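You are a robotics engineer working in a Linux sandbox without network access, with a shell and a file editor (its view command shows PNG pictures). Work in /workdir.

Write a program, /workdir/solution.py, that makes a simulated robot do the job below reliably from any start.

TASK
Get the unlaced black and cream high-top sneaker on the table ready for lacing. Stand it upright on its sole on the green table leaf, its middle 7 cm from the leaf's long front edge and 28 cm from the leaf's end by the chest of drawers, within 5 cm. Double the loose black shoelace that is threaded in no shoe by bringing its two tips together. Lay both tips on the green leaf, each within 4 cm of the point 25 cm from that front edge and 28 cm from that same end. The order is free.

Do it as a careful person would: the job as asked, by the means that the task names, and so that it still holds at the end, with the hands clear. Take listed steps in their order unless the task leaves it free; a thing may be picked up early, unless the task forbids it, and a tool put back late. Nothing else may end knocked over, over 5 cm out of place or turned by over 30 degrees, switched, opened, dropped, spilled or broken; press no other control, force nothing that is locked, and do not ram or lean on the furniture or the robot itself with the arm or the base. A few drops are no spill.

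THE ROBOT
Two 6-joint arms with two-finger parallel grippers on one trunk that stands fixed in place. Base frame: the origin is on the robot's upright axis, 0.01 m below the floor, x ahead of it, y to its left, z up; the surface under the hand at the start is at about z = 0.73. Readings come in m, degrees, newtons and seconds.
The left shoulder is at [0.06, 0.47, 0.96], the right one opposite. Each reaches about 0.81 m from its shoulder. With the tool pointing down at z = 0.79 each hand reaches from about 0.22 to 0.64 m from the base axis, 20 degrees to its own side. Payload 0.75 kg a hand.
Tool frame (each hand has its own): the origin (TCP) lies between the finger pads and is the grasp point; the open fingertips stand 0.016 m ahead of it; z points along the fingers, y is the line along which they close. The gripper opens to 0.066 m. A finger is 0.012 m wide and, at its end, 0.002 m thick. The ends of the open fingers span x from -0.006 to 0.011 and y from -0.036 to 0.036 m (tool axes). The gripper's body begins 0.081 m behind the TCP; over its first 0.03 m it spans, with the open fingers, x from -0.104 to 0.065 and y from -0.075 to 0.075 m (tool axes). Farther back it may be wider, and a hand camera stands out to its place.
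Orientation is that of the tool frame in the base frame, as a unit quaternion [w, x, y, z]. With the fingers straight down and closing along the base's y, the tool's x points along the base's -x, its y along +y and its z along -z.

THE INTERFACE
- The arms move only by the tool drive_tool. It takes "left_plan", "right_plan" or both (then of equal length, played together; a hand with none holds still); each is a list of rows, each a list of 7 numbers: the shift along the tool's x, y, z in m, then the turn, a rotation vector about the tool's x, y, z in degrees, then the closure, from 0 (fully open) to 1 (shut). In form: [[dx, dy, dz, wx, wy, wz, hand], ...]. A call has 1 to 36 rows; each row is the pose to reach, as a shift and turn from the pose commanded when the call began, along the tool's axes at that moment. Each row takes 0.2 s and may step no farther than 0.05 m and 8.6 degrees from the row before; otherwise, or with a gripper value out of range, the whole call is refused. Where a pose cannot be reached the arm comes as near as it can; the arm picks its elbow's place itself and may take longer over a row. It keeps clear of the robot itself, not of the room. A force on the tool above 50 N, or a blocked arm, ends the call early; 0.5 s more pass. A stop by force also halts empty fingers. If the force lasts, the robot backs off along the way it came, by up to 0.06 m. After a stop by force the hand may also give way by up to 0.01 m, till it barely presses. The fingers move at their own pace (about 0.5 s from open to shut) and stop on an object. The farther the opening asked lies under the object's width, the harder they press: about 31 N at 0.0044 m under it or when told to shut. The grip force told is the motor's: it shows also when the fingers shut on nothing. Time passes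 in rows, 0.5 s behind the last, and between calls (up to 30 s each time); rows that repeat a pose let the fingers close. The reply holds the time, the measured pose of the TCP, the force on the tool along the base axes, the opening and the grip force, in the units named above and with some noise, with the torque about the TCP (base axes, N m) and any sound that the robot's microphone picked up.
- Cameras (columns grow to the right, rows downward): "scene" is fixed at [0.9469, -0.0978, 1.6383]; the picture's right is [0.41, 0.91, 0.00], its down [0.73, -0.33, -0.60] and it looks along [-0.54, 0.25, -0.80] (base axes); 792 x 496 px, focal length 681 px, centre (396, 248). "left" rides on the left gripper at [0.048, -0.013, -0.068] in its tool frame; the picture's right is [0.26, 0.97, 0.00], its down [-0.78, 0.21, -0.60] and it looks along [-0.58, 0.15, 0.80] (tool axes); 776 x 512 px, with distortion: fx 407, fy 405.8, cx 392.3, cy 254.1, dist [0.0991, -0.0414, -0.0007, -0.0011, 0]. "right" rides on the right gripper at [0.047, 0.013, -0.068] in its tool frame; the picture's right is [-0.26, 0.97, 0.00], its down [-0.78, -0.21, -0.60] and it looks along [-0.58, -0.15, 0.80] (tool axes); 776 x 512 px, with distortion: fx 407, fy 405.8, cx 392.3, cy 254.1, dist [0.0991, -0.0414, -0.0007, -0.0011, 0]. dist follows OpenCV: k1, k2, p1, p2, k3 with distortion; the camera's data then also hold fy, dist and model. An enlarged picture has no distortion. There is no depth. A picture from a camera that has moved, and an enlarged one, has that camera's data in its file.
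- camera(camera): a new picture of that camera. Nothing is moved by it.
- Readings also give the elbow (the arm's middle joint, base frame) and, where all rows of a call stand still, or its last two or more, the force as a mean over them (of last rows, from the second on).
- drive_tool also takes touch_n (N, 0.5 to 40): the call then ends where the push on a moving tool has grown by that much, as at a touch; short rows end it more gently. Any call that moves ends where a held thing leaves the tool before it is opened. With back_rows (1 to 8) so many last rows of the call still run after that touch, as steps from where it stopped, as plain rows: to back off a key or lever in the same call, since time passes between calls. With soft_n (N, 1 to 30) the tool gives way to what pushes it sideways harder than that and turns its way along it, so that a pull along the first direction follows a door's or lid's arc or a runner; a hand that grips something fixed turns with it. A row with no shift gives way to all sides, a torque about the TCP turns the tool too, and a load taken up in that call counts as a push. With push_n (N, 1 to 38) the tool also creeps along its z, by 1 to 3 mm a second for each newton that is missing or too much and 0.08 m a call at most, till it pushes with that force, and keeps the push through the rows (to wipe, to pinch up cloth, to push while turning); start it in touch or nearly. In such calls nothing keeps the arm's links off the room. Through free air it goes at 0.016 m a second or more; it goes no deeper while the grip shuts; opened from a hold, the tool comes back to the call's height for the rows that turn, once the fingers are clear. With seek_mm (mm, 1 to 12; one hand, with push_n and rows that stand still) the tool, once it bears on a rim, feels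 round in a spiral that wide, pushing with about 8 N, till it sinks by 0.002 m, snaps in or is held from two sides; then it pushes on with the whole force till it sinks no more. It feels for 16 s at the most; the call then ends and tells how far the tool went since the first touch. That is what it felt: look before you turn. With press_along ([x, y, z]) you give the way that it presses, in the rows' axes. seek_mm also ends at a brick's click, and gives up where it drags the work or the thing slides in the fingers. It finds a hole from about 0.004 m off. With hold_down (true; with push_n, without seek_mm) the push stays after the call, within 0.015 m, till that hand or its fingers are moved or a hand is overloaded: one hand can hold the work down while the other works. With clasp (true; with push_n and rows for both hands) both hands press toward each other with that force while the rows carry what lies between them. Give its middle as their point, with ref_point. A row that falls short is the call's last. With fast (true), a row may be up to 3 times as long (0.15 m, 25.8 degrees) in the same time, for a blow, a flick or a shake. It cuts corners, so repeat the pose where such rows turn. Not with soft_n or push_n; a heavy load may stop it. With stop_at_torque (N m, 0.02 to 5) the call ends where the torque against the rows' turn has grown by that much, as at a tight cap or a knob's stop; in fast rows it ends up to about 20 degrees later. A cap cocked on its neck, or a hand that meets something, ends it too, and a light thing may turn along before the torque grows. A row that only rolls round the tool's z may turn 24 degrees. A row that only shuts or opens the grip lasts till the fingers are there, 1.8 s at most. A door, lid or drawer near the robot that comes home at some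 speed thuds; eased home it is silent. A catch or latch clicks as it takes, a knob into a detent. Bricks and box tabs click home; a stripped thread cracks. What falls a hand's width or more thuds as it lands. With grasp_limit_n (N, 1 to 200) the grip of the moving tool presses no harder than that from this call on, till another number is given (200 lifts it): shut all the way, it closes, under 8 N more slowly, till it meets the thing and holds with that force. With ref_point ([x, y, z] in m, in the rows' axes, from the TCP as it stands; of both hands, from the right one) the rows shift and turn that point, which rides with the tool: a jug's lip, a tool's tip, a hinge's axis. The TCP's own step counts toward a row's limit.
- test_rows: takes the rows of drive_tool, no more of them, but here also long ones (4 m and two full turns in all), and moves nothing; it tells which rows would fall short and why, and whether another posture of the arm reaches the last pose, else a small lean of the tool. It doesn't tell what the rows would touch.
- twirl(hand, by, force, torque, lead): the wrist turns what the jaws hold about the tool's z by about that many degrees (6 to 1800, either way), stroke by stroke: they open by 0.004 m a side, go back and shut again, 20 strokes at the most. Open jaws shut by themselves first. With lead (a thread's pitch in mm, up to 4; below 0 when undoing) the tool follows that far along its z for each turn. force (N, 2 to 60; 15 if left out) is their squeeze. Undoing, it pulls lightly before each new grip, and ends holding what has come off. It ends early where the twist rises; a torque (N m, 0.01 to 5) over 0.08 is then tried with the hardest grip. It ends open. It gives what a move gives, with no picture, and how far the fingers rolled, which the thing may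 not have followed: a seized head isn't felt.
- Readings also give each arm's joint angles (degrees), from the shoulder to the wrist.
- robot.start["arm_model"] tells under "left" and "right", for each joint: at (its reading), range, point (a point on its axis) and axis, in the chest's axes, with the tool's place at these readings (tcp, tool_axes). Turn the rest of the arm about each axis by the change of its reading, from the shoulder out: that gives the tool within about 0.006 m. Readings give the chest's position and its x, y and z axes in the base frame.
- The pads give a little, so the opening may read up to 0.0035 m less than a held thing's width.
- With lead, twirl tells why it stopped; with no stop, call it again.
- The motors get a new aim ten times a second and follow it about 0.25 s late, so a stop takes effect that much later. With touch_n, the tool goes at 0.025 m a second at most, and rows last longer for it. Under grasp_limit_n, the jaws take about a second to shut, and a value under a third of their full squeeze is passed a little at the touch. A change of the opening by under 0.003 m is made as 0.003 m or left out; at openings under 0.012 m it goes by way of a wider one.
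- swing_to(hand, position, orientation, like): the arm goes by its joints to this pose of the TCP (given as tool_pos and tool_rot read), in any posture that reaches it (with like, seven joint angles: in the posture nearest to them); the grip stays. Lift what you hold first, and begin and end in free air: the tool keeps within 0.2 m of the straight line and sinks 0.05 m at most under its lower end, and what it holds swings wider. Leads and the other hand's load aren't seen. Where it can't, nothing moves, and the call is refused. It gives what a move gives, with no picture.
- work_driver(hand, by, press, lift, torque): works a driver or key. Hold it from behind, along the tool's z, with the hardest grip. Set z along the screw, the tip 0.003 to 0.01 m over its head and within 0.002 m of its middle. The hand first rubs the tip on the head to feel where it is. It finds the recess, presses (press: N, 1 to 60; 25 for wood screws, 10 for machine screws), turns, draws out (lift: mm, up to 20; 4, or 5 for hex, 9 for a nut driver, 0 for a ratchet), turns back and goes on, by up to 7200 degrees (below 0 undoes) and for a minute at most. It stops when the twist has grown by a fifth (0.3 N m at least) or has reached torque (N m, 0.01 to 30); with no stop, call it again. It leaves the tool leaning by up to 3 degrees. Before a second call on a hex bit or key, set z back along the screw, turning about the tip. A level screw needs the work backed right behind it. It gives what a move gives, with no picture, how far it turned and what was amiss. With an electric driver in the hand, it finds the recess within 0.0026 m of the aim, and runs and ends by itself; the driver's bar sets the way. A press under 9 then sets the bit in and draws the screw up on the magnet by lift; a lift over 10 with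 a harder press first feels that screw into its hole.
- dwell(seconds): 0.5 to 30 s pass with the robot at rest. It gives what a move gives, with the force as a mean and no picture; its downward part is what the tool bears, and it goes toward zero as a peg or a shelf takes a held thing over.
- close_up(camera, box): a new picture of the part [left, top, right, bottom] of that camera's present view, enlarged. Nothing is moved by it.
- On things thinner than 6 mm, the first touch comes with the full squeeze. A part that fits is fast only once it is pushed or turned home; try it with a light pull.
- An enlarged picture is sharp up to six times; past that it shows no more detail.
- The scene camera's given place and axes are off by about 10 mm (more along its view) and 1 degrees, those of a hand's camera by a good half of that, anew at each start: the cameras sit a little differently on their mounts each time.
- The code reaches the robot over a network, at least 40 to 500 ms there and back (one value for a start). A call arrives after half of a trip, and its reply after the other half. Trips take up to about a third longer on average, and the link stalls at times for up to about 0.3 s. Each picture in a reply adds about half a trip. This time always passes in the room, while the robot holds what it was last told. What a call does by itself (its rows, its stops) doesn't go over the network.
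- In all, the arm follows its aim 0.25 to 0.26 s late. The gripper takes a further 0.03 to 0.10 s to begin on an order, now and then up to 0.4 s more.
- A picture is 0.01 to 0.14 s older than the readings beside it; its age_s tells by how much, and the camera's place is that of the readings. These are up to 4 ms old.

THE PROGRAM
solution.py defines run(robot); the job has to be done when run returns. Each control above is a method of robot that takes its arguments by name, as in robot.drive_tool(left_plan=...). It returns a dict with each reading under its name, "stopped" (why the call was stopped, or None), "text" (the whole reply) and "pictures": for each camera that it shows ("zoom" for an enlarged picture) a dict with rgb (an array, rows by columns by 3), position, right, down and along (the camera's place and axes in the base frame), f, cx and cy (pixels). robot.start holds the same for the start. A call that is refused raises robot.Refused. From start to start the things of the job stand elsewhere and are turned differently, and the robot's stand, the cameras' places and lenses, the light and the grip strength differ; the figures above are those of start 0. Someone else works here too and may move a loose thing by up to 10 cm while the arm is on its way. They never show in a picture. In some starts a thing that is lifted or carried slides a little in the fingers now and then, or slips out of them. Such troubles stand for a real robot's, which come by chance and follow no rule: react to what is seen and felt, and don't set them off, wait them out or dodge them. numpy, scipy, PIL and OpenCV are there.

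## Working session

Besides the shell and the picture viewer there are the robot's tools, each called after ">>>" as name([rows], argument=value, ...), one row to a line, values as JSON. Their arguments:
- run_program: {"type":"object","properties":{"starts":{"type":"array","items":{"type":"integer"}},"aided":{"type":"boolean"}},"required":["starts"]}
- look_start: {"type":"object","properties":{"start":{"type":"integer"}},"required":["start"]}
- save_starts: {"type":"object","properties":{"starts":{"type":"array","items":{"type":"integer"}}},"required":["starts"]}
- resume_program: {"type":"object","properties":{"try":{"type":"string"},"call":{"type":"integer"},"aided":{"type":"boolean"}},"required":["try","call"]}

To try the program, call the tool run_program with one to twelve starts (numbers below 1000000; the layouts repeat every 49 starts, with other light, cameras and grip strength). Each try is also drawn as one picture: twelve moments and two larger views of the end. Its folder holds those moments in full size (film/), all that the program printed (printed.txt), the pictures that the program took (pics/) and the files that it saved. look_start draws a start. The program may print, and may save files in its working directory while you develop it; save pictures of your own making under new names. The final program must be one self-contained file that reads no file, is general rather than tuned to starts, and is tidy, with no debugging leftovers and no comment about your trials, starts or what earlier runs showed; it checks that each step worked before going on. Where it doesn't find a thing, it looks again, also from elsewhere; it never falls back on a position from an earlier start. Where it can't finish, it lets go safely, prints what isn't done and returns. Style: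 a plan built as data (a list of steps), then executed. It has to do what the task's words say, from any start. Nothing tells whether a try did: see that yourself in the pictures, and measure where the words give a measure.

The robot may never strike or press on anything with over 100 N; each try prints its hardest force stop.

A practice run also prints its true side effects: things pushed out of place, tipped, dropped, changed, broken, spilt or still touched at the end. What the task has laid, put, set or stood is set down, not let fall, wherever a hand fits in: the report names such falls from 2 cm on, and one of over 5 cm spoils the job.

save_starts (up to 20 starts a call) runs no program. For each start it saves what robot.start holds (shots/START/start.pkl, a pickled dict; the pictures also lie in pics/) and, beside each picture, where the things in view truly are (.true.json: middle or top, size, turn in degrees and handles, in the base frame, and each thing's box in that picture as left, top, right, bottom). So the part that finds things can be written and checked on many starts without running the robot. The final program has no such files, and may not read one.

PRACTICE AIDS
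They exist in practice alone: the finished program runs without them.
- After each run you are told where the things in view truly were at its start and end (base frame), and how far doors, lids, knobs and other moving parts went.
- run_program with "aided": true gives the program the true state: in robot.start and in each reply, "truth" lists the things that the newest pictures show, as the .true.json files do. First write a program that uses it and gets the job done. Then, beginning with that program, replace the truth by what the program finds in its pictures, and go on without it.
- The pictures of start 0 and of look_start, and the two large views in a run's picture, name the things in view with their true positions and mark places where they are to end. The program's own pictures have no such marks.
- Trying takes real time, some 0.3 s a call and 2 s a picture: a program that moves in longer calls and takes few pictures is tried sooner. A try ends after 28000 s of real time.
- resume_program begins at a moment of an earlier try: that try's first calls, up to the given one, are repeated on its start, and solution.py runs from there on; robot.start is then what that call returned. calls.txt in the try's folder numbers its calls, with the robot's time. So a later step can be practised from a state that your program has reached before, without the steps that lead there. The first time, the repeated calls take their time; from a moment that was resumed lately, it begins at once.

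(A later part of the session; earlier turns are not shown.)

```bash
cd /workdir; ls; ls dev src runs; wc -l src/*.py; cat src/p0_head.py src/p1*.py
```

```text
dev
pics
runs
shots
solution.py
src
start0
dev:
__pycache__
atlas.py
build.py
carve.py
exp.py
fingerfit.py
kin.py
out
rig.py
sheet.py
show.py
sol.py
stats.py
t2.py
t3.py
t4.py
t5.py
t6.py
t7.py
t8.py
t_reg.py
truth.py
u1.py
u2.py
u3.py
u4.py
vis.py
wrap.py

runs:
002_start1
005_start0
006_start27
007_start0
007_start1
007_start17
007_start20
007_start28
007_start3
007_start33
007_start4
007_start40
007_start45
007_start6
007_start9
008_start0
009_start0
010_start0
011_start0
011_start1
011_start28
012_start0

src:
p0_head.py
p1_pics.py
p2_things.py
p3_lace.py
p4_plan.py
p5_arm.py
p6_job.py
  177 src/p0_head.py
  244 src/p1_pics.py
   66 src/p2_things.py
   80 src/p3_lace.py
  154 src/p4_plan.py
   52 src/p5_arm.py
  293 src/p6_job.py
 1066 total
"""Stand the high-top sneaker on the green leaf and lay the loose lace's two tips together.

Poses are 4 x 4 matrices. Unless a name says otherwise they are in the leaf's frame: the origin is
the corner between its long front edge and its end by the chest of drawers, x runs away from the
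front edge, y away from that end, and z up from its top. Everything is found with the hands' cameras.
"""
from collections import namedtuple
from itertools import product

import cv2
import numpy as np
from numpy.linalg import inv, norm
from scipy.optimize import minimize
from scipy.spatial.transform import Rotation

SHOE_GOAL = np.array([0.07, 0.28])
TIP_GOAL = np.array([0.25, 0.28])
HANDS = ("right", "left")
OPEN = 0.066
FINGERTIP = 0.016
rad = np.radians


class Setback(Exception):
    """A move that did not go as planned."""


# ---------------------------------------------------------------- geometry

def vec(*parts):
    return np.stack(np.broadcast_arrays(*parts), -1).astype(float)


def unit(v):
    return v / (norm(v, axis=-1, keepdims=True) + 1e-12)


def wrap(angle):
    return (angle + np.pi) % (2 * np.pi) - np.pi


def grid(*axes):
    """All combinations of the values, as one flat array for each axis."""
    return [a.ravel() for a in np.meshgrid(*axes, indexing="ij")]


def frame(rotation, position):
    position = np.asarray(position, float)
    pose = np.zeros(np.broadcast_shapes(rotation.shape[:-2], position.shape[:-1]) + (4, 4))
    pose[..., :3, :3], pose[..., :3, 3], pose[..., 3, 3] = rotation, position, 1
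    return pose


def turn(rotvec):
    rotvec = np.asarray(rotvec, float)
    return Rotation.from_rotvec(rotvec.reshape(-1, 3)).as_matrix().reshape(rotvec.shape + (3,))


def rotvec_of(pose):
    return Rotation.from_matrix(pose[..., :3, :3].reshape(-1, 3, 3)).as_rotvec().reshape(pose.shape[:-2] + (3,))


def about_y(angle):
    return turn(vec(0, angle, 0))


def about_z(angle):
    return turn(vec(0, 0, angle))


def planar(x, y, yaw, z=0):
    return frame(about_z(yaw), vec(x, y, z))


def yaw_of(pose):
    return np.arctan2(pose[..., 1, 0], pose[..., 0, 0])


def place_of(pose):
    return pose[..., :3, 3]


def apart(first, second):
    return norm(place_of(first) - place_of(second), axis=-1)


def apply(pose, points):
    """Points (n x 3) in one pose or in each of many."""
    points = np.asarray(points, float)
    return points @ np.swapaxes(pose[..., :3, :3], -1, -2) + (pose[:3, 3] if pose.ndim == 2 else pose[..., None, :3, 3])


def shifted(pose, shift):
    return frame(pose[..., :3, :3], place_of(pose) + shift)


def raised(pose, height):
    return shifted(pose, vec(0, 0, height))


def backed(pose, way):
    """The tool drawn back along its fingers."""
    return shifted(pose, -way * pose[..., :3, 2])


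def blend(first, last, shares):
    """Poses on the straight way between two; the shares make a new first axis."""
    shares = np.reshape(shares, (-1,) + (1,) * (max(first.ndim, last.ndim) - 1))
    return frame(first[..., :3, :3] @ turn(shares * rotvec_of(inv(first) @ last)),
                 place_of(first) + shares * (place_of(last) - place_of(first)))


def pointing(yaw, tilt=0.0, towards=0.0):
    """Fingers down and turned by yaw, then tilted so that they point toward an azimuth."""
    return turn(vec(tilt * np.sin(towards), -tilt * np.cos(towards), 0)) @ about_z(yaw) @ np.diag([-1.0, 1, -1])


def jacobian(function, x, step=1e-5):
    value = function(x)
    return value, np.array([(function(x + e) - value) / step for e in np.eye(len(x)) * step]).T


def polish(cost, x, steps):
    """Local minimum of a cost; the steps give the scale of each unknown."""
    simplex = np.vstack([np.zeros(len(x)), np.eye(len(x))])
    found = minimize(lambda d: cost(x + d * steps), simplex[0], method="Nelder-Mead",
                     options=dict(initial_simplex=simplex, xatol=0.03, fatol=np.inf))
    return x + found.x * steps


# ---------------------------------------------------------------- the arms' kinematics

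SHOULDER = {"left": np.array([0.06, 0.47, 0.96]), "right": np.array([0.06, -0.47, 0.96])}
UPPER_ARM, FOREARM, HAND = 0.3059, 0.3, 0.2


def joints(hand, tool):
    """Azimuth, slope of upper arm and forearm, and the wrist's three angles for a pose in the base frame."""
    wrist = place_of(tool) - HAND * tool[..., :3, 2] - SHOULDER[hand]
    span = norm(wrist, axis=-1)
    azimuth, slope = np.arctan2(wrist[..., 1], wrist[..., 0]), np.arccos(wrist[..., 2] / span)

    def corner(near, far):
        return np.arccos(np.clip((near ** 2 + span ** 2 - far ** 2) / (2 * near * span), -1, 1))

    upper, fore = slope - corner(UPPER_ARM, FOREARM), slope + corner(FOREARM, UPPER_ARM)
    m = np.swapaxes(about_z(azimuth) @ about_y(fore), -1, -2) @ tool[..., :3, :3]
    return vec(azimuth, upper, fore, np.arctan2(m[..., 1, 2], m[..., 0, 2]),
               np.arccos(np.clip(m[..., 2, 2], -1, 1)), np.arctan2(m[..., 2, 1], -m[..., 2, 0]))


def tool_at(hand, angles):
    azimuth, upper, fore, twist, bend, roll = np.moveaxis(angles, -1, 0)
    forearm = about_z(azimuth) @ about_y(fore)
    rotation = forearm @ about_z(twist) @ about_y(bend) @ about_z(roll)
    elbow = SHOULDER[hand] + UPPER_ARM * (about_z(azimuth) @ about_y(upper))[..., 2]
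    return frame(rotation, elbow + FOREARM * forearm[..., 2] + HAND * rotation[..., 2])


def strain(angles):
    """0 for an easy posture, rising near the joints' limits, infinite beyond them."""
    azimuth, upper, fore, twist, bend, roll = np.moveaxis(np.degrees(angles), -1, 0)
    room = vec((79.5 - upper) / 6, (fore - upper - 20) / 14, (150 - fore + upper) / 15, (150 - abs(twist)) / 30,
               (bend - 6) / 12, (121 - bend) / 12, (168 - abs(roll)) / 20)
    return np.where(room.min(-1) < 0, np.inf, (np.clip(1 - room, 0, 1) ** 2).sum(-1))


def joint_twists(hand, tool):
    """How the tool turns and shifts for a small error in each joint."""
    azimuth, _, fore, twist, _, _ = joints(hand, tool)
    forearm = about_z(azimuth) @ about_y(fore)
    wrist = place_of(backed(tool, HAND))
    axes = np.array([[0, 0, 1], forearm[:, 1], forearm[:, 1], forearm[:, 2], (forearm @ about_z(twist))[:, 1], tool[:3, 2]])
    pivots = np.array([SHOULDER[hand], SHOULDER[hand], wrist - FOREARM * forearm[:, 2], wrist, wrist, wrist])
    return np.c_[axes, np.cross(axes, place_of(tool) - pivots)]


# ---------------------------------------------------------------- pictures

def blur(image, sigma):
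    return cv2.GaussianBlur(image, (0, 0), sigma)


def sample(image, pixels, outside=0.0):
    """The image's values at any array of (column, row) places."""
    flat = np.asarray(pixels, np.float32).reshape(-1, 2)
    padded = np.vstack([flat, np.zeros((1024 - len(flat) % 1024, 2), np.float32)]).reshape(-1, 1024, 2)
    values = cv2.remap(image, padded, None, cv2.INTER_LINEAR, borderValue=outside)
    return values.ravel()[:len(flat)].reshape(np.shape(pixels)[:-1])


def camera_pose(picture):
    axes = np.array([picture["right"], picture["down"], picture["along"]], float).T
    return frame(Rotation.from_matrix(axes).as_matrix(), picture["position"])


class Lens:
    def __init__(self, picture):
        self.focal = np.array([picture["f"], picture.get("fy", picture["f"])])
        self.centre = np.array([picture["cx"], picture["cy"]])
        self.distortion = np.array(picture.get("dist", np.zeros(5)), float)
        self.shape = picture["rgb"].shape[:2]

    def pixels(self, points):
        depth = np.maximum(points[..., 2], 1e-3)
        x, y = points[..., 0] / depth, points[..., 1] / depth
        k1, k2, p1, p2, k3 = self.distortion
        r = np.minimum(x * x + y * y, 1.5)
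        return np.stack([x * k + 2 * p1 * x * y + p2 * (r + 2 * x * x),
                         y * k + 2 * p2 * x * y + p1 * (r + 2 * y * y)], -1) * self.focal + self.centre

    def rays(self, pixels):
        if not len(pixels):
            return np.zeros((0, 3))
        plain = (np.asarray(pixels, float) - self.centre) / self.focal
        xy = cv2.undistortPoints(plain.reshape(-1, 1, 2), np.eye(3), self.distortion).reshape(-1, 2)
        return np.c_[xy, np.ones(len(xy))]


def finger_outlines(opening):
    """The edges of both fingers as the hand's camera sees them, in the tool's frame."""
    back = np.linspace(0, 0.045, 12)[:, None]
    edge = np.vstack([[0.0086, 0, FINGERTIP] + back[::-1] * [0.251, 0.292, -1],
                      [-0.0012, 0, FINGERTIP] + back * [-0.272, 0.051, -1]]) + [0, opening / 2, 0]
    return np.array([edge * [1, -1, 1], edge])


def finger_mask(lens, mount, opening):
    mask = np.zeros(lens.shape, np.uint8)
    for side, outline in zip((-1, 1), finger_outlines(opening)):
        q = lens.pixels(apply(inv(mount), outline))
        beyond = [q[-1] + 600 * unit(q[-1] - q[-2]), [lens.centre[0] + side * 1500, 1500], q[0] + 600 * unit(q[0] - q[1])]
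        cv2.fillPoly(mask, [np.vstack([q, beyond]).round().astype(np.int32)], 1)
    return mask


class View:
    """A hand's picture, sorted into green, bright and black by measures that shadows and exposure leave alone."""

    def __init__(self, picture, mount, opening=OPEN):
        self.lens, self.pose = Lens(picture), None
        fingers = finger_mask(self.lens, mount, opening)
        self.free = cv2.dilate(fingers, cv2.getStructuringElement(cv2.MORPH_ELLIPSE, (15, 15))) == 0
        rgb = blur(picture["rgb"].astype(np.float32), 0.7)
        tint = np.log(rgb + 4) - np.log(rgb[..., :1] + 4)
        tint -= np.median(tint[fingers > 0], axis=0)
        light = rgb.mean(2)
        leaf = (blur(tint[..., 1], 2) > 0.12) & self.free & (light < 140)
        if leaf.sum() > 3000:
            level, shade = np.median(light[leaf]), np.median(tint[..., 1][leaf])
        else:
            level, shade = np.percentile(light[self.free], 80) / 4, 0.28
        self.light = light / np.float32(level)
        self.green = tint[..., 1] / np.float32(shade)
        self.yellow = -tint[..., 2]
        self.bright = np.clip((self.light - 1.2) / 1.2, 0, 1)
        self.black = np.clip(1 - np.clip(self.green, 0, 1) - self.bright, 0, 1)

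    def pixels(self, points):
        return self.lens.pixels(apply(inv(self.pose), points.reshape(-1, 3))).reshape(points.shape[:-1] + (2,))

    def known(self, image):
        """The image with nan where the fingers hide the room."""
        return np.where(self.free, image, np.nan).astype(np.float32)


def fit_mount(pictures, mount):
    """The camera's true place on its hand, from where the open fingers show."""
    views = [View(picture, mount) for picture in pictures]
    room, lens, outlines = np.mean([1 - view.black for view in views], 0), views[0].lens, finger_outlines(OPEN)

    def contrast(offset, image, gap):
        q = lens.pixels((outlines - place_of(mount) - offset[..., None, None, :]) @ mount[:3, :3])
        middle, way = (q[..., 1:, :] + q[..., :-1, :]) / 2, unit(np.diff(q, axis=-2))
        out = gap * way[..., ::-1] * [1, -1] * np.array([1, -1])[:, None, None]
        step = sample(image, middle + out, np.nan) - sample(image, middle - out, np.nan)
        step = np.nan_to_num(np.minimum(step, 0.5))
        return step.sum((-1, -2)) + 3 * step[..., step.shape[-1] // 2].sum(-1)

    offsets = vec(*grid(*[np.linspace(-0.016, 0.016, 25)] * 3))
    offset = offsets[contrast(offsets, blur(room, 3), 6).argmax()]
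    for sigma, gap in ((2.5, 4), (1.2, 2)):
        image = blur(room, sigma)
        offset = polish(lambda d: -contrast(d, image, gap), offset, 0.0007)
    return shifted(mount, offset)


# ---------------------------------------------------------------- the leaf

# The green top's front, back and end borders: a point on each, its way with the green to the right, and its normal.
BORDER_POINT = np.array([[0.006, 0, 0], [0.294, 0, 0], [0, 0.001, 0]])
BORDER_WAY = np.array([[0, 1, 0], [0, -1, 0], [-1, 0, 0]])
BORDER_NORMAL = np.array([[1, 0, 0], [1, 0, 0], [0, 1, 0]])


def border_rays(view):
    """Rays through the places where green meets the light rim, and rays a little farther along that border."""
    edges = cv2.Canny(np.clip(np.sqrt(view.light) * 100, 0, 255).astype(np.uint8), 30, 60, L2gradient=True) > 0
    rows, columns = np.nonzero(edges & view.free)
    smooth, green, q = blur(view.light, 1.5), blur(view.green, 1.5), vec(columns, rows)
    out = unit(vec(cv2.Sobel(smooth, -1, 1, 0)[rows, columns], cv2.Sobel(smooth, -1, 0, 1)[rows, columns]))
    inner, outer = q - 5 * out, q + 3 * out
    good = ((sample(green, inner) > 0.5) & (sample(view.light, inner) < 1.7) & (sample(view.light, outer) > 1.8)
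            & (sample(green, outer) < 0.5) & (sample(view.yellow, outer) < 0.12))
    every = max(1, good.sum() // 500)
    q, out = q[good][::every], out[good][::every]
    return view.lens.rays(q), view.lens.rays(q + 3 * out[:, ::-1] * [-1, 1])


def on_table(camera, rays):
    ways = rays @ camera[:3, :3].T
    return place_of(camera) - ways * camera[2, 3] / np.minimum(ways[:, 2:], -0.05)


def border_kinds(camera, rays, further, cosine):
    """Which border each piece runs along (-1 for none), and how far beside it it lies."""
    points = on_table(camera, rays)
    agreement = unit(on_table(camera, further) - points) @ BORDER_WAY.T
    kind = np.where(agreement.max(1) > cosine, agreement.argmax(1), -1)
    return kind, ((points - BORDER_POINT[kind]) * BORDER_NORMAL[kind]).sum(1)


def rough_leaf(cameras, borders, height=0.72):
    """The leaf's pose in the base frame to a few centimetres, by a vote of its borders; None if it is not seen."""
    best, bins = (0, None), np.arange(-1, 1, 0.005)
    for yaw in rad(np.arange(-70, 71, 2)):
        leaf = planar(0, 0, yaw, height)
        kind, beside = np.hstack([border_kinds(inv(leaf) @ camera, *rays, 0.99) for camera, rays in zip(cameras, borders)])
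        votes = [np.convolve(np.histogram(beside[which], bins)[0], np.bartlett(19), "same")
                 for which in ((kind == 0) | (kind == 1), kind == 2)]
        score = sum(np.sqrt(vote.max()) for vote in votes)
        if score > best[0] and min(vote.max() for vote in votes) > 30:
            best = score, leaf @ planar(*[bins[vote.argmax()] for vote in votes], 0)
    return best[1]


def off_border(camera, rays, kind):
    """The rays' angles (milliradians) off the borders that they should meet."""
    normal = np.cross(BORDER_POINT[kind] - place_of(camera), BORDER_WAY[kind]) @ camera[:3, :3]
    return 1000 * (normal * rays).sum(1) / norm(normal[:, :2], axis=1)


def straight_part(rays):
    """Two rays that stand for the longest straight run among many, and how many lie in that run."""
    xy = rays[:, :2]
    first, second = np.random.default_rng(0).integers(len(xy), size=(2, 200))
    normal = unit(xy[first] - xy[second])[:, ::-1] * [-1, 1]
    near = (abs(normal @ xy.T - (normal * xy[first]).sum(1)[:, None]) < 0.003) & (first != second)[:, None]
    run = xy[near[near.sum(1).argmax()]]
    way = np.linalg.svd(run - run.mean(0), full_matrices=False)[2][0]
    return np.c_[run.mean(0) + np.outer([-1, 1], way) * (run @ way).std(), [1, 1]], len(run)


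class Atlas:
    """Where the leaf stands and by how much each arm's joints are off their readings, learnt from borders and touches."""
    JOINT_ERROR = rad([0.4, 0.4, 0.5, 2, 1.5, 3])
    PASSING_ERROR = np.r_[rad([0.1, 0.12, 0.15, 0.4, 0.4, 0.6]), [0.001] * 3]

    def __init__(self, leaf):
        self.prior = self.state = np.r_[place_of(leaf), yaw_of(leaf), np.zeros(12)]
        self.spread = np.r_[0.03, 0.03, 0.012, 0.06, self.JOINT_ERROR, self.JOINT_ERROR]
        self.covariance, self.findings = np.diag(self.spread ** 2), []

    @property
    def leaf(self):
        return planar(*self.state[[0, 1, 3, 2]])

    @classmethod
    def locator(cls, hand, reading):
        """The tool's true pose at a reading, as a function of the state and of that moment's own errors."""
        twists, first = joint_twists(hand, reading), 4 + 6 * HANDS.index(hand)

        def locate(state, passing=np.zeros(9)):
            passing = passing * cls.PASSING_ERROR
            error = (state[first:first + 6] + passing[:6]) @ twists
            tool = frame(turn(error[:3]) @ reading[:3, :3], place_of(reading) + error[3:] + passing[6:])
            return inv(planar(*state[[0, 1, 3, 2]])) @ tool
        return locate

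    def true(self, hand, reading):
        return self.locator(hand, reading)(self.state)

    def reading(self, hand, tool):
        """What the arm has to read for its tool to be at a pose."""
        reading = self.leaf @ tool
        for _ in range(2):
            reading = reading @ inv(self.true(hand, reading)) @ tool
        return reading

    def learn(self, locate, misfit):
        """Take in a measurement: a misfit of the tool's pose, in standard deviations. Gives that pose as a function."""
        slope = jacobian(lambda passing: misfit(locate(self.state, passing)), np.zeros(9), 1e-3)[1]
        noise = slope @ slope.T + np.eye(len(slope))
        weight = inv(np.linalg.cholesky(noise))
        self.findings.append(lambda state: weight @ misfit(locate(state)))
        for _ in range(2):
            value, change = jacobian(lambda state: np.concatenate(
                [(state - self.prior) / self.spread] + [finding(state) for finding in self.findings]), self.state)
            self.covariance = inv(change.T @ change)
            self.state = self.state - self.covariance @ change.T @ value
        return lambda: locate(self.state, -slope.T @ np.linalg.solve(noise, misfit(locate(self.state))))

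    def learn_borders(self, locate, mount, rays, further):
        """Take in the borders that a picture shows. Gives the tool's pose at that picture as a function."""
        kind, _ = border_kinds(locate(self.state) @ mount, rays, further, 0.95)
        off, change = jacobian(lambda state: off_border(locate(state) @ mount, rays, kind), self.state)
        likely = off ** 2 < 3.5 ** 2 * (((change @ self.covariance) * change).sum(1) + 100)
        lines = []
        for border in range(3):
            chosen = likely & (kind == border)
            if chosen.sum() >= 20:
                ends, count = straight_part(rays[chosen])
                if count >= 20 and norm(ends[0] - ends[1]) > 0.04:
                    lines += [(end, border, 1 + 7.5 / np.sqrt(count)) for end in ends]
        if not lines:
            return lambda: locate(self.state)
        ends, borders, errors = map(np.array, zip(*lines))
        return self.learn(locate, lambda tool: off_border(tool @ mount, ends, borders) / errors)
```

```bash
cd /workdir; cat src/p2*.py src/p3*.py src/p4*.py
```

```text
# ---------------------------------------------------------------- the sneaker

# Its shape in its own frame (x toward the toe, from its middle): half width and height along its length.
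SHOE_X = [-0.144, -0.140, -0.132, -0.120, -0.100, -0.070, -0.040, -0.020, 0.0, 0.03, 0.055, 0.09, 0.12, 0.137, 0.144]
SHOE_WIDTH = [0.002, 0.016, 0.027, 0.035, 0.041, 0.043, 0.042, 0.042, 0.043, 0.048, 0.053, 0.05, 0.037, 0.02, 0.002]
SHOE_HEIGHT = [0.025, 0.070, 0.138, 0.143, 0.143, 0.143, 0.143, 0.125, 0.100, 0.080, 0.068, 0.057, 0.051, 0.042, 0.025]
SHOE_BOXES = [((-0.144, -0.044, 0), (-0.01, 0.044, 0.15)), ((-0.01, -0.052, 0), (0.05, 0.052, 0.1)),
              ((0.05, -0.052, 0), (0.144, 0.052, 0.065))]


def shoe_skin(step):
    """Points on the sneaker, their outward normals scaled by area, and which of them are cream."""
    x = np.r_[np.linspace(-0.144, -0.132, 4)[:-1], np.arange(-0.132, 0.14, step), 0.144][:, None]
    arc = np.linspace(0, np.pi, int(0.3 / step))
    power = np.interp(x, [-0.06, 0], [5, 2.6])
    radius = (abs(np.cos(arc) / np.interp(x, SHOE_X, SHOE_WIDTH)) ** power
              + abs(np.sin(arc) / np.interp(x, SHOE_X, SHOE_HEIGHT)) ** power) ** (-1 / power)
    mesh = vec(x, radius * np.cos(arc), radius * np.sin(arc))
    points = ((mesh[1:, 1:] + mesh[:-1, 1:] + mesh[1:, :-1] + mesh[:-1, :-1]) / 4).reshape(-1, 3)
    areas = np.cross(mesh[:-1, 1:] - mesh[1:, :-1], mesh[1:, 1:] - mesh[:-1, :-1]).reshape(-1, 3) / 2
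    x, y, z = points.T
    side = (x > -0.085) & (x < 0.035) & (z < np.interp(x, [-0.085, -0.04, 0.035], [0.09, 0.085, 0.05]))
    cap = (((x - 0.098) / 0.03) ** 2 + (y / 0.033) ** 2 < 1)
    return points, areas, (z < 0.025) | side | cap


COARSE_SKIN, FINE_SKIN = shoe_skin(0.02), shoe_skin(0.005)


def shoe_match(view, images, poses, skin, size=1.0):
    """The area on which a view agrees with the sneaker at each pose, less the area on which it does not; and the area seen."""
    points, areas, cream = skin
    towards = (apply(inv(poses), place_of(view.pose)[None]) - points * size)
    facing = np.maximum((unit(towards) * areas).sum(-1), 0) * size ** 2
    pixels = view.pixels(apply(poses, points * size))
    agreement = np.empty(facing.shape, np.float32)
    for image, part in zip(images, (~cream, cream)):
        agreement[..., part] = sample(image, pixels[..., part, :], np.nan)
    return np.nansum(facing * agreement, -1), (facing * ~cream * np.isfinite(agreement)).sum(-1)


def shoe_images(view, sigma):
    black = view.black * np.clip(1.5 - view.yellow / 0.15, 0, 1)
    not_cream = np.clip(black + np.clip(view.green, 0, 1), 0, 1)
    return [view.known(blur(image, sigma)) for image in (2 * black - 1, -1.5 * not_cream)]


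def find_shoe(views, xs, ys, yaws):
    """The upright sneaker's pose among these places, how well it fits (1 at best), and the black area seen of it."""
    def total(images, poses, skin, size=1.0):
        return np.sum([shoe_match(view, pair, poses, skin, size) for view, pair in zip(views, images)], 0)

    places = vec(*grid(xs, ys, yaws))
    rough, sharp = [[shoe_images(view, sigma) for view in views] for sigma in (5, 1.5)]
    scores = np.concatenate([total(rough, planar(*part.T), COARSE_SKIN)[0]
                             for part in np.array_split(places, 1 + len(places) // 2000)])
    fits = []
    for _ in range(3):
        seed = places[scores.argmax()]
        scores[(norm(places[:, :2] - seed[:2], axis=1) < 0.05) & (abs(wrap(places[:, 2] - seed[2])) < 0.6)] = -np.inf
        fit = polish(lambda p: -total(sharp, planar(*p), FINE_SKIN)[0], seed, np.array([0.008, 0.008, 0.08]))
        fits.append((*total(sharp, planar(*fit), FINE_SKIN), fit))
    score, seen, fit = max(fits, key=lambda entry: entry[0])
    return planar(*fit), score / max(seen, 1e-4), seen


# ---------------------------------------------------------------- the lace

AGLET = 0.022
CELL = 0.001
AREA = np.array([[0.0, -0.04], [0.56, 0.84]])
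AREA_POINTS = vec(*np.meshgrid(*[np.arange(*span, CELL) for span in AREA.T], indexing="ij"), 0.0015)
Tip = namedtuple("Tip", "pose score")


def cells(points):
    return ((points[..., :2] - AREA[0]) / CELL)[..., ::-1]


def ink_map(view, shoe):
    """How black each spot of the table is; nan where the view does not show it."""
    pixels_per_cell = view.lens.focal[0] * CELL / view.pose[2, 3]
    image = view.known(blur(view.black, max(0.3, 0.4 * pixels_per_cell)))
    if shoe is not None:
        points = FINE_SKIN[0]
        for part in (points[:, 0] < -0.02, abs(points[:, 0] - 0.01) < 0.05, points[:, 0] > 0.04):
            outline = view.pixels(apply(shoe, points[part] * [1.06, 1.2, 1.05])).clip(-5000, 5000)
            cv2.fillConvexPoly(image, cv2.convexHull(outline.astype(np.int32)), np.nan)
    ink = sample(image, view.pixels(AREA_POINTS), np.nan)
    ink[norm(AREA_POINTS - place_of(view.pose), axis=-1) > 1.8 * view.pose[2, 3]] = np.nan
    ground = cv2.morphologyEx(blur(np.nan_to_num(ink), 1), cv2.MORPH_OPEN, np.ones((13, 13), np.uint8))
    ground = np.minimum(blur(ground, 2), 0.5)
    return (ink - ground) / (1 - ground)


def arc(centre, radius, half_angle, count, middle=0.0):
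    angles = middle + np.linspace(-half_angle, half_angle, count)
    return vec(centre + radius * np.cos(angles), radius * np.sin(angles), 0)


# Around an aglet (x toward its free end): the aglet itself, the bare table beside its free half, and where the lace goes on.
CORE = vec(np.linspace(-0.009, 0.0095, 9), 0, 0)
HALO = np.vstack([arc(0.009, 0.0055, np.pi / 2, 9), arc(0.009, 0.009, 0.5, 5),
                  vec(*grid([-0.001, 0.002, 0.005], [-0.0055, 0.0055]), 0)])
TAIL = arc(-0.011, 0.012, 1.6, 15, np.pi)


def strands(ink):
    """The ink that belongs to long, narrow lines on the table."""
    dark = ((ink > 0.5) & (AREA_POINTS[..., 1] > 0)).astype(np.uint8)
    blobs = cv2.morphologyEx(dark, cv2.MORPH_OPEN, cv2.getStructuringElement(cv2.MORPH_ELLIPSE, (17, 17)))
    _, labels, stats, _ = cv2.connectedComponentsWithStats(dark & ~cv2.dilate(blobs, np.ones((25, 25), np.uint8)))
    long = (stats[:, cv2.CC_STAT_AREA] > 100) & (np.arange(len(stats)) > 0)
    return np.where(long[labels], ink, 0 * ink)


def aglet_score(ink, strand, poses):
    core, halo, tail = [sample(image, cells(apply(poses, part)), np.nan)
                        for image, part in ((ink, CORE), (ink, HALO), (strand, TAIL))]
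    line = (core.mean(-1) + np.sort(core, -1)[..., :2].mean(-1)) / 2
    goes_on = np.nan_to_num(tail, nan=0.3).max(-1)
    return np.nan_to_num(np.minimum(line, goes_on) - halo.max(-1) - 0.2 * halo.mean(-1), nan=-1)


def find_tips(ink):
    """The lace's free ends: poses at the aglets' middles, with x toward the end. The clearest comes first."""
    strand, spots = strands(ink), AREA_POINTS[(ink > 0.25) & (AREA_POINTS[..., 1] > -0.012)]
    ring = arc(0, 0.008, np.pi * 15 / 16, 16)
    around = sample(ink, cells(spots[:, None] + ring), 1.0)
    ends = around.mean(1) < 0.3
    spots, inward = spots[ends], np.clip(around[ends] - 0.2, 0, 1) @ ring
    yaws = np.arctan2(-inward[:, 1], -inward[:, 0])[:, None] + rad([-16, -8, 0, 8, 16])
    poses = (planar(spots[:, :1], spots[:, 1:2], yaws) @ planar(-0.009, 0, 0)).reshape(-1, 4, 4)
    scores, tips = aglet_score(ink, strand, poses), []
    while len(scores) and scores.max() > 0.12 and len(tips) < 8:
        seed = poses[scores.argmax()]
        fit = planar(*polish(lambda p: -aglet_score(ink, strand, planar(*p)), np.r_[seed[:2, 3], yaw_of(seed)],
                             np.array([0.001, 0.001, 0.06])))
        tips.append(Tip(fit, float(aglet_score(ink, strand, fit))))
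        scores[apart(poses, seed) < 0.007] = 0
    # Where the ribbon narrows into an aglet it looks like an end as well.
    tips = [tip for tip in tips if not any(
        other is not tip and apart(tip.pose @ planar(0.009, 0, 0), other.pose @ planar(-0.008, 0, 0)) < 0.008 for other in tips)]
    return sorted(tips, key=lambda tip: -tip.score)


# ---------------------------------------------------------------- planning

# The robot's own platform (base frame), and the room left to the things behind and beside the leaf.
PLATFORM = ((-0.4, -0.65, 0.76), (0.175, 0.65, 0.835))
LOW_THINGS = [((0.5, -0.1, 0), (1, 1.3, 0.04)), ((0.34, 0.57, 0), (1, 1.3, 0.07))]
TALL_THINGS = [((0.62, -0.1, 0), (1, 1.3, 0.25)), ((0.25, 0.86, 0), (1, 1.3, 0.17)), ((0.35, -1, 0), (1, -0.15, 0.3))]
BODY = np.vstack([vec(*grid([-0.04, 0, 0.04], np.linspace(-0.075, 0.075, 5), [-0.081, -0.125])),
                  vec(*grid([-0.104, -0.07, 0.065], [-0.04, 0, 0.04], [-0.081, -0.125])),
                  vec(*grid([0.065], [-0.03, 0.03], [-0.06])), vec(*grid([-0.04, 0.04], [-0.04, 0.04], [-0.17, -0.22]))])
SOLE = np.vstack([vec(SHOE_X, side * np.array(SHOE_WIDTH), 0) for side in (-1, 1)])
PAD = np.array([0.003, 0, FINGERTIP])
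SHOE_OPENING, TIP_OPENING = 0.05, 0.03
SHOE_LIFT, TIP_LIFT = 0.035, 0.018
SHARES = np.linspace(0, 1, 13)
Carry = namedtuple("Carry", "cost hand path")


def distance_to(boxes, points):
    """From the nearest of the points to the nearest of the boxes; below zero inside one."""
    gaps = [np.maximum(np.array(low) - points, points - np.array(high)) for low, high in boxes]
    return np.min([norm(np.maximum(gap, 0), axis=-1) + np.minimum(gap.max(-1), 0) for gap in gaps], (0, -1))


def finger_points(opening):
    back, x, side = grid([0, 0.03, 0.06], [-1, 1], [-1, 1])
    return vec(PAD[0] + x * (0.005 + 0.26 * back), side * (opening / 2 + 0.003 + 0.35 * back), FINGERTIP - back)


def clearance(tools, leaf, shoe, opening):
    """The least room between the hand and its surroundings. The fingers may touch the table."""
    body = apply(tools, BODY)
    whole = np.concatenate([body, apply(tools, finger_points(opening))], -2)
    rooms = [body[..., 2].min(-1), distance_to(LOW_THINGS, body), distance_to(TALL_THINGS, whole),
             distance_to([PLATFORM], apply(leaf, whole))]
    if shoe is not None:
        rooms.append(distance_to(SHOE_BOXES, apply(inv(shoe), whole)))
    return np.min(rooms, 0)


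def crowding(room):
    return np.where(room < 0.004, np.inf, (np.clip(0.03 - room, 0, 1) / 0.015) ** 2)


def effort(hand, atlas, paths):
    """The worst strain along paths (their first axis) of tool poses; infinite where the wrist would have to spin round."""
    middle = atlas.reading(hand, frame(pointing(0), [0.25, 0.28, 0.1]))
    drift = place_of(middle) - apply(atlas.leaf, [0.25, 0.28, 0.1])
    angles = joints(hand, shifted(atlas.leaf @ paths, drift))
    spins = (abs(np.diff(angles, axis=0)) > 1.5).any((0, -1))
    return np.where(spins, np.inf, strain(angles).max(0))


def within_reach(hand, reading):
    """The pose, drawn toward the shoulder if the arm would have to stretch out for it."""
    wrist = place_of(backed(reading, HAND)) - SHOULDER[hand]
    return shifted(reading, -unit(wrist) * max(norm(wrist) - 0.585, 0))


def collar_grips():
    """Tool poses that pinch the wall of the collar, in the sneaker's frame, and how awkward each is."""
    around, tilt, lean, flip = grid(rad(np.arange(-100, 101, 20)), rad(np.arange(-42, 43, 7)), rad([-8, 0, 8]), [0, np.pi])
    rim = vec(-0.083 - 0.042 * np.cos(around), 0.032 * np.sin(around), 0.143)
    outward = np.arctan2(np.sin(around) / 0.032, -np.cos(around) / 0.042)
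    rotation = about_z(outward) @ about_y(-rad(5) - lean) @ turn(vec(tilt, 0, 0)) @ pointing(flip - np.pi / 2)
    curved = 1 + np.cos(around) ** 2
    return (backed(frame(rotation, rim - PAD[0] * rotation[..., 0]), -0.024),
            curved * (tilt / rad(20)) ** 2 + (lean / rad(7)) ** 2 + 0.5 * (around / rad(90)) ** 2)


def shoe_places(leaf, lace):
    """Places for the sneaker along the front edge, one for either way round, clear of the platform and the lace."""
    for heading in (-np.pi / 2, np.pi / 2):
        dx, dy, skew = grid(np.arange(-0.012, 0.037, 0.004), np.arange(-0.02, 0.021, 0.01), rad([-8, -4, 0, 4, 8]))
        poses = planar(SHOE_GOAL[0] + dx, SHOE_GOAL[1] + dy, heading + skew)
        room = apply(leaf @ poses, SOLE)[..., 0].min(-1) - PLATFORM[1][0]
        trodden = sample(lace, cells(apply(poses, FINE_SKIN[0][::3] * [1.03, 1.15, 0]))).mean(-1)
        cost = ((dx - 0.003) ** 2 + dy ** 2) / 0.02 ** 2 + (skew / rad(10)) ** 2 + (np.clip(0.018 - room, 0, 1) / 0.006) ** 2
        cost += 30 * np.sqrt(trodden)
        yield poses[cost.argmin()], cost.min()


def shoe_paths(leaf, shoe, lace):
    """Ways for the sneaker to its goal, or else to a place part way, that sweep nothing aside; and their costs."""
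    halfway = [(planar(0.22, 0.28, yaw_of(shoe) + by), 40) for by in rad([-60, 0, 60]) if shoe[0, 3] > 0.26 or by]
    for (goal, cost), way_round, pivot, (begin, end) in product(
            [*shoe_places(leaf, lace), *halfway], (-1, 0, 1), (-0.1, 0, 0.08), ((0, 1), (0.2, 0.8), (0.4, 0.9), (0, 0.6))):
        by = wrap(yaw_of(goal) - yaw_of(shoe)) + 2 * np.pi * way_round
        if abs(by) > rad(215):
            continue
        centres = place_of(blend(shoe @ planar(pivot, 0, 0), goal @ planar(pivot, 0, 0), SHARES))
        yaws = yaw_of(shoe) + by * np.interp(SHARES, [begin, end], [0, 1])
        path = planar(centres[:, 0], centres[:, 1], yaws) @ planar(-pivot, 0, 0)
        soles = apply(path, SOLE) + [0, 0, 0.02]
        behind, before = distance_to(LOW_THINGS, soles), apply(leaf, soles)[..., 0].min(-1) - PLATFORM[1][0]
        squeeze = max(min(behind[0], 0.02) - behind.min(), min(before[[0, -1]].min(), 0.03) - before.min(), 0)
        if squeeze < 0.015:
            yield path, cost + (by / rad(110)) ** 2 + (squeeze / 0.005) ** 2 + 0.2 * (1 - end + begin)


def plan_shoe(atlas, shoe, lace):
    """The best pinch of the collar together with the tool's way from there to where the sneaker is set down."""
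    grips, awkward = collar_grips()
    ways, options = list(shoe_paths(atlas.leaf, shoe, lace)), []
    for hand in HANDS:
        first = awkward + effort(hand, atlas, np.array([shoe @ grips, backed(shoe @ grips, 0.055)]))
        chosen = [i for i in np.argsort(first)[:200] if np.isfinite(first[i])]
        for path, cost in ways if chosen else []:
            tools = path[:, None] @ grips[chosen]
            costs = cost + first[chosen] + effort(hand, atlas, np.concatenate([raised(tools, SHOE_LIFT), tools[-1:]]))
            options += [Carry(costs[i], hand, tools[:, i]) for i in np.argsort(costs)[:4]]
    options = [option._replace(cost=option.cost + crowding(clearance(option.path, atlas.leaf, None, SHOE_OPENING).min()))
               for option in sorted(options, key=lambda option: option.cost)[:100]]
    return cheapest(options, "the sneaker is out of reach")


def cheapest(options, complaint):
    options = [option for option in options if np.isfinite(option.cost)]
    if not options:
        raise Setback(complaint)
    return min(options, key=lambda option: option.cost)


def on_pad(rotation, point):
    """The tool with the middle of its fingertips on a point of the table."""
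    return frame(rotation, point - rotation @ PAD + vec(0, 0, 0.005 * abs(rotation[..., 2, 0])))


def plan_tip(atlas, shoe, tip, spot):
    """The best pinch of an aglet together with the tool's way to the spot, or to where the other hand can take over."""
    options, natural = [], np.pi + rad(25) * np.sign(spot[1] - TIP_GOAL[1])
    for hand, flip in product(HANDS, (0, np.pi)):
        def cost_of(tools, opening):
            return (effort(hand, atlas, np.array([tools, raised(tools, 0.03)]))
                    + crowding(clearance(tools, atlas.leaf, shoe, opening)))

        swivel, tilt = grid(rad(np.arange(-45, 46, 15)), rad(np.arange(-40, 41, 8)))
        picks = on_pad(about_z(yaw_of(tip) + swivel) @ about_y(tilt) @ pointing(flip), apply(tip, [-0.002, 0, 0]))
        first = cost_of(picks, TIP_OPENING) + (swivel / rad(20)) ** 2 + (tilt / rad(22)) ** 2
        if not np.isfinite(first.min()):
            continue
        outward = spot - apply(inv(atlas.leaf), SHOULDER[hand])[:2]
        heading, tilt, aside, short = grid(rad(np.arange(0, 360, 15)), rad(np.arange(0, 43, 6)), rad([-25, 0, 25]), [0, 0.08])
        points = np.c_[spot - short[:, None] * [0, np.sign(outward[1])], 0 * short]
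        lays = on_pad(pointing(heading + flip, tilt, np.arctan2(outward[1], outward[0]) + aside), points)
        last = (cost_of(lays, 0.012) + (tilt / rad(30)) ** 2 + (wrap(heading - natural) / rad(50)) ** 2
                + (wrap(heading - yaw_of(tip)) / rad(150)) ** 2 + 30 * (short > 0))
        i, j = grid(np.argsort(first)[:4], np.argsort(last)[:30])
        paths = blend(picks[i], lays[j], SHARES)
        carried = raised(paths, TIP_LIFT)
        costs = first[i] + last[j] + effort(hand, atlas, carried) + crowding(clearance(carried, atlas.leaf, shoe, 0).min(0))
        options.append(Carry(costs.min(), hand, paths[:, costs.argmin()]))
    return cheapest(options, "a lace tip is out of reach")
```

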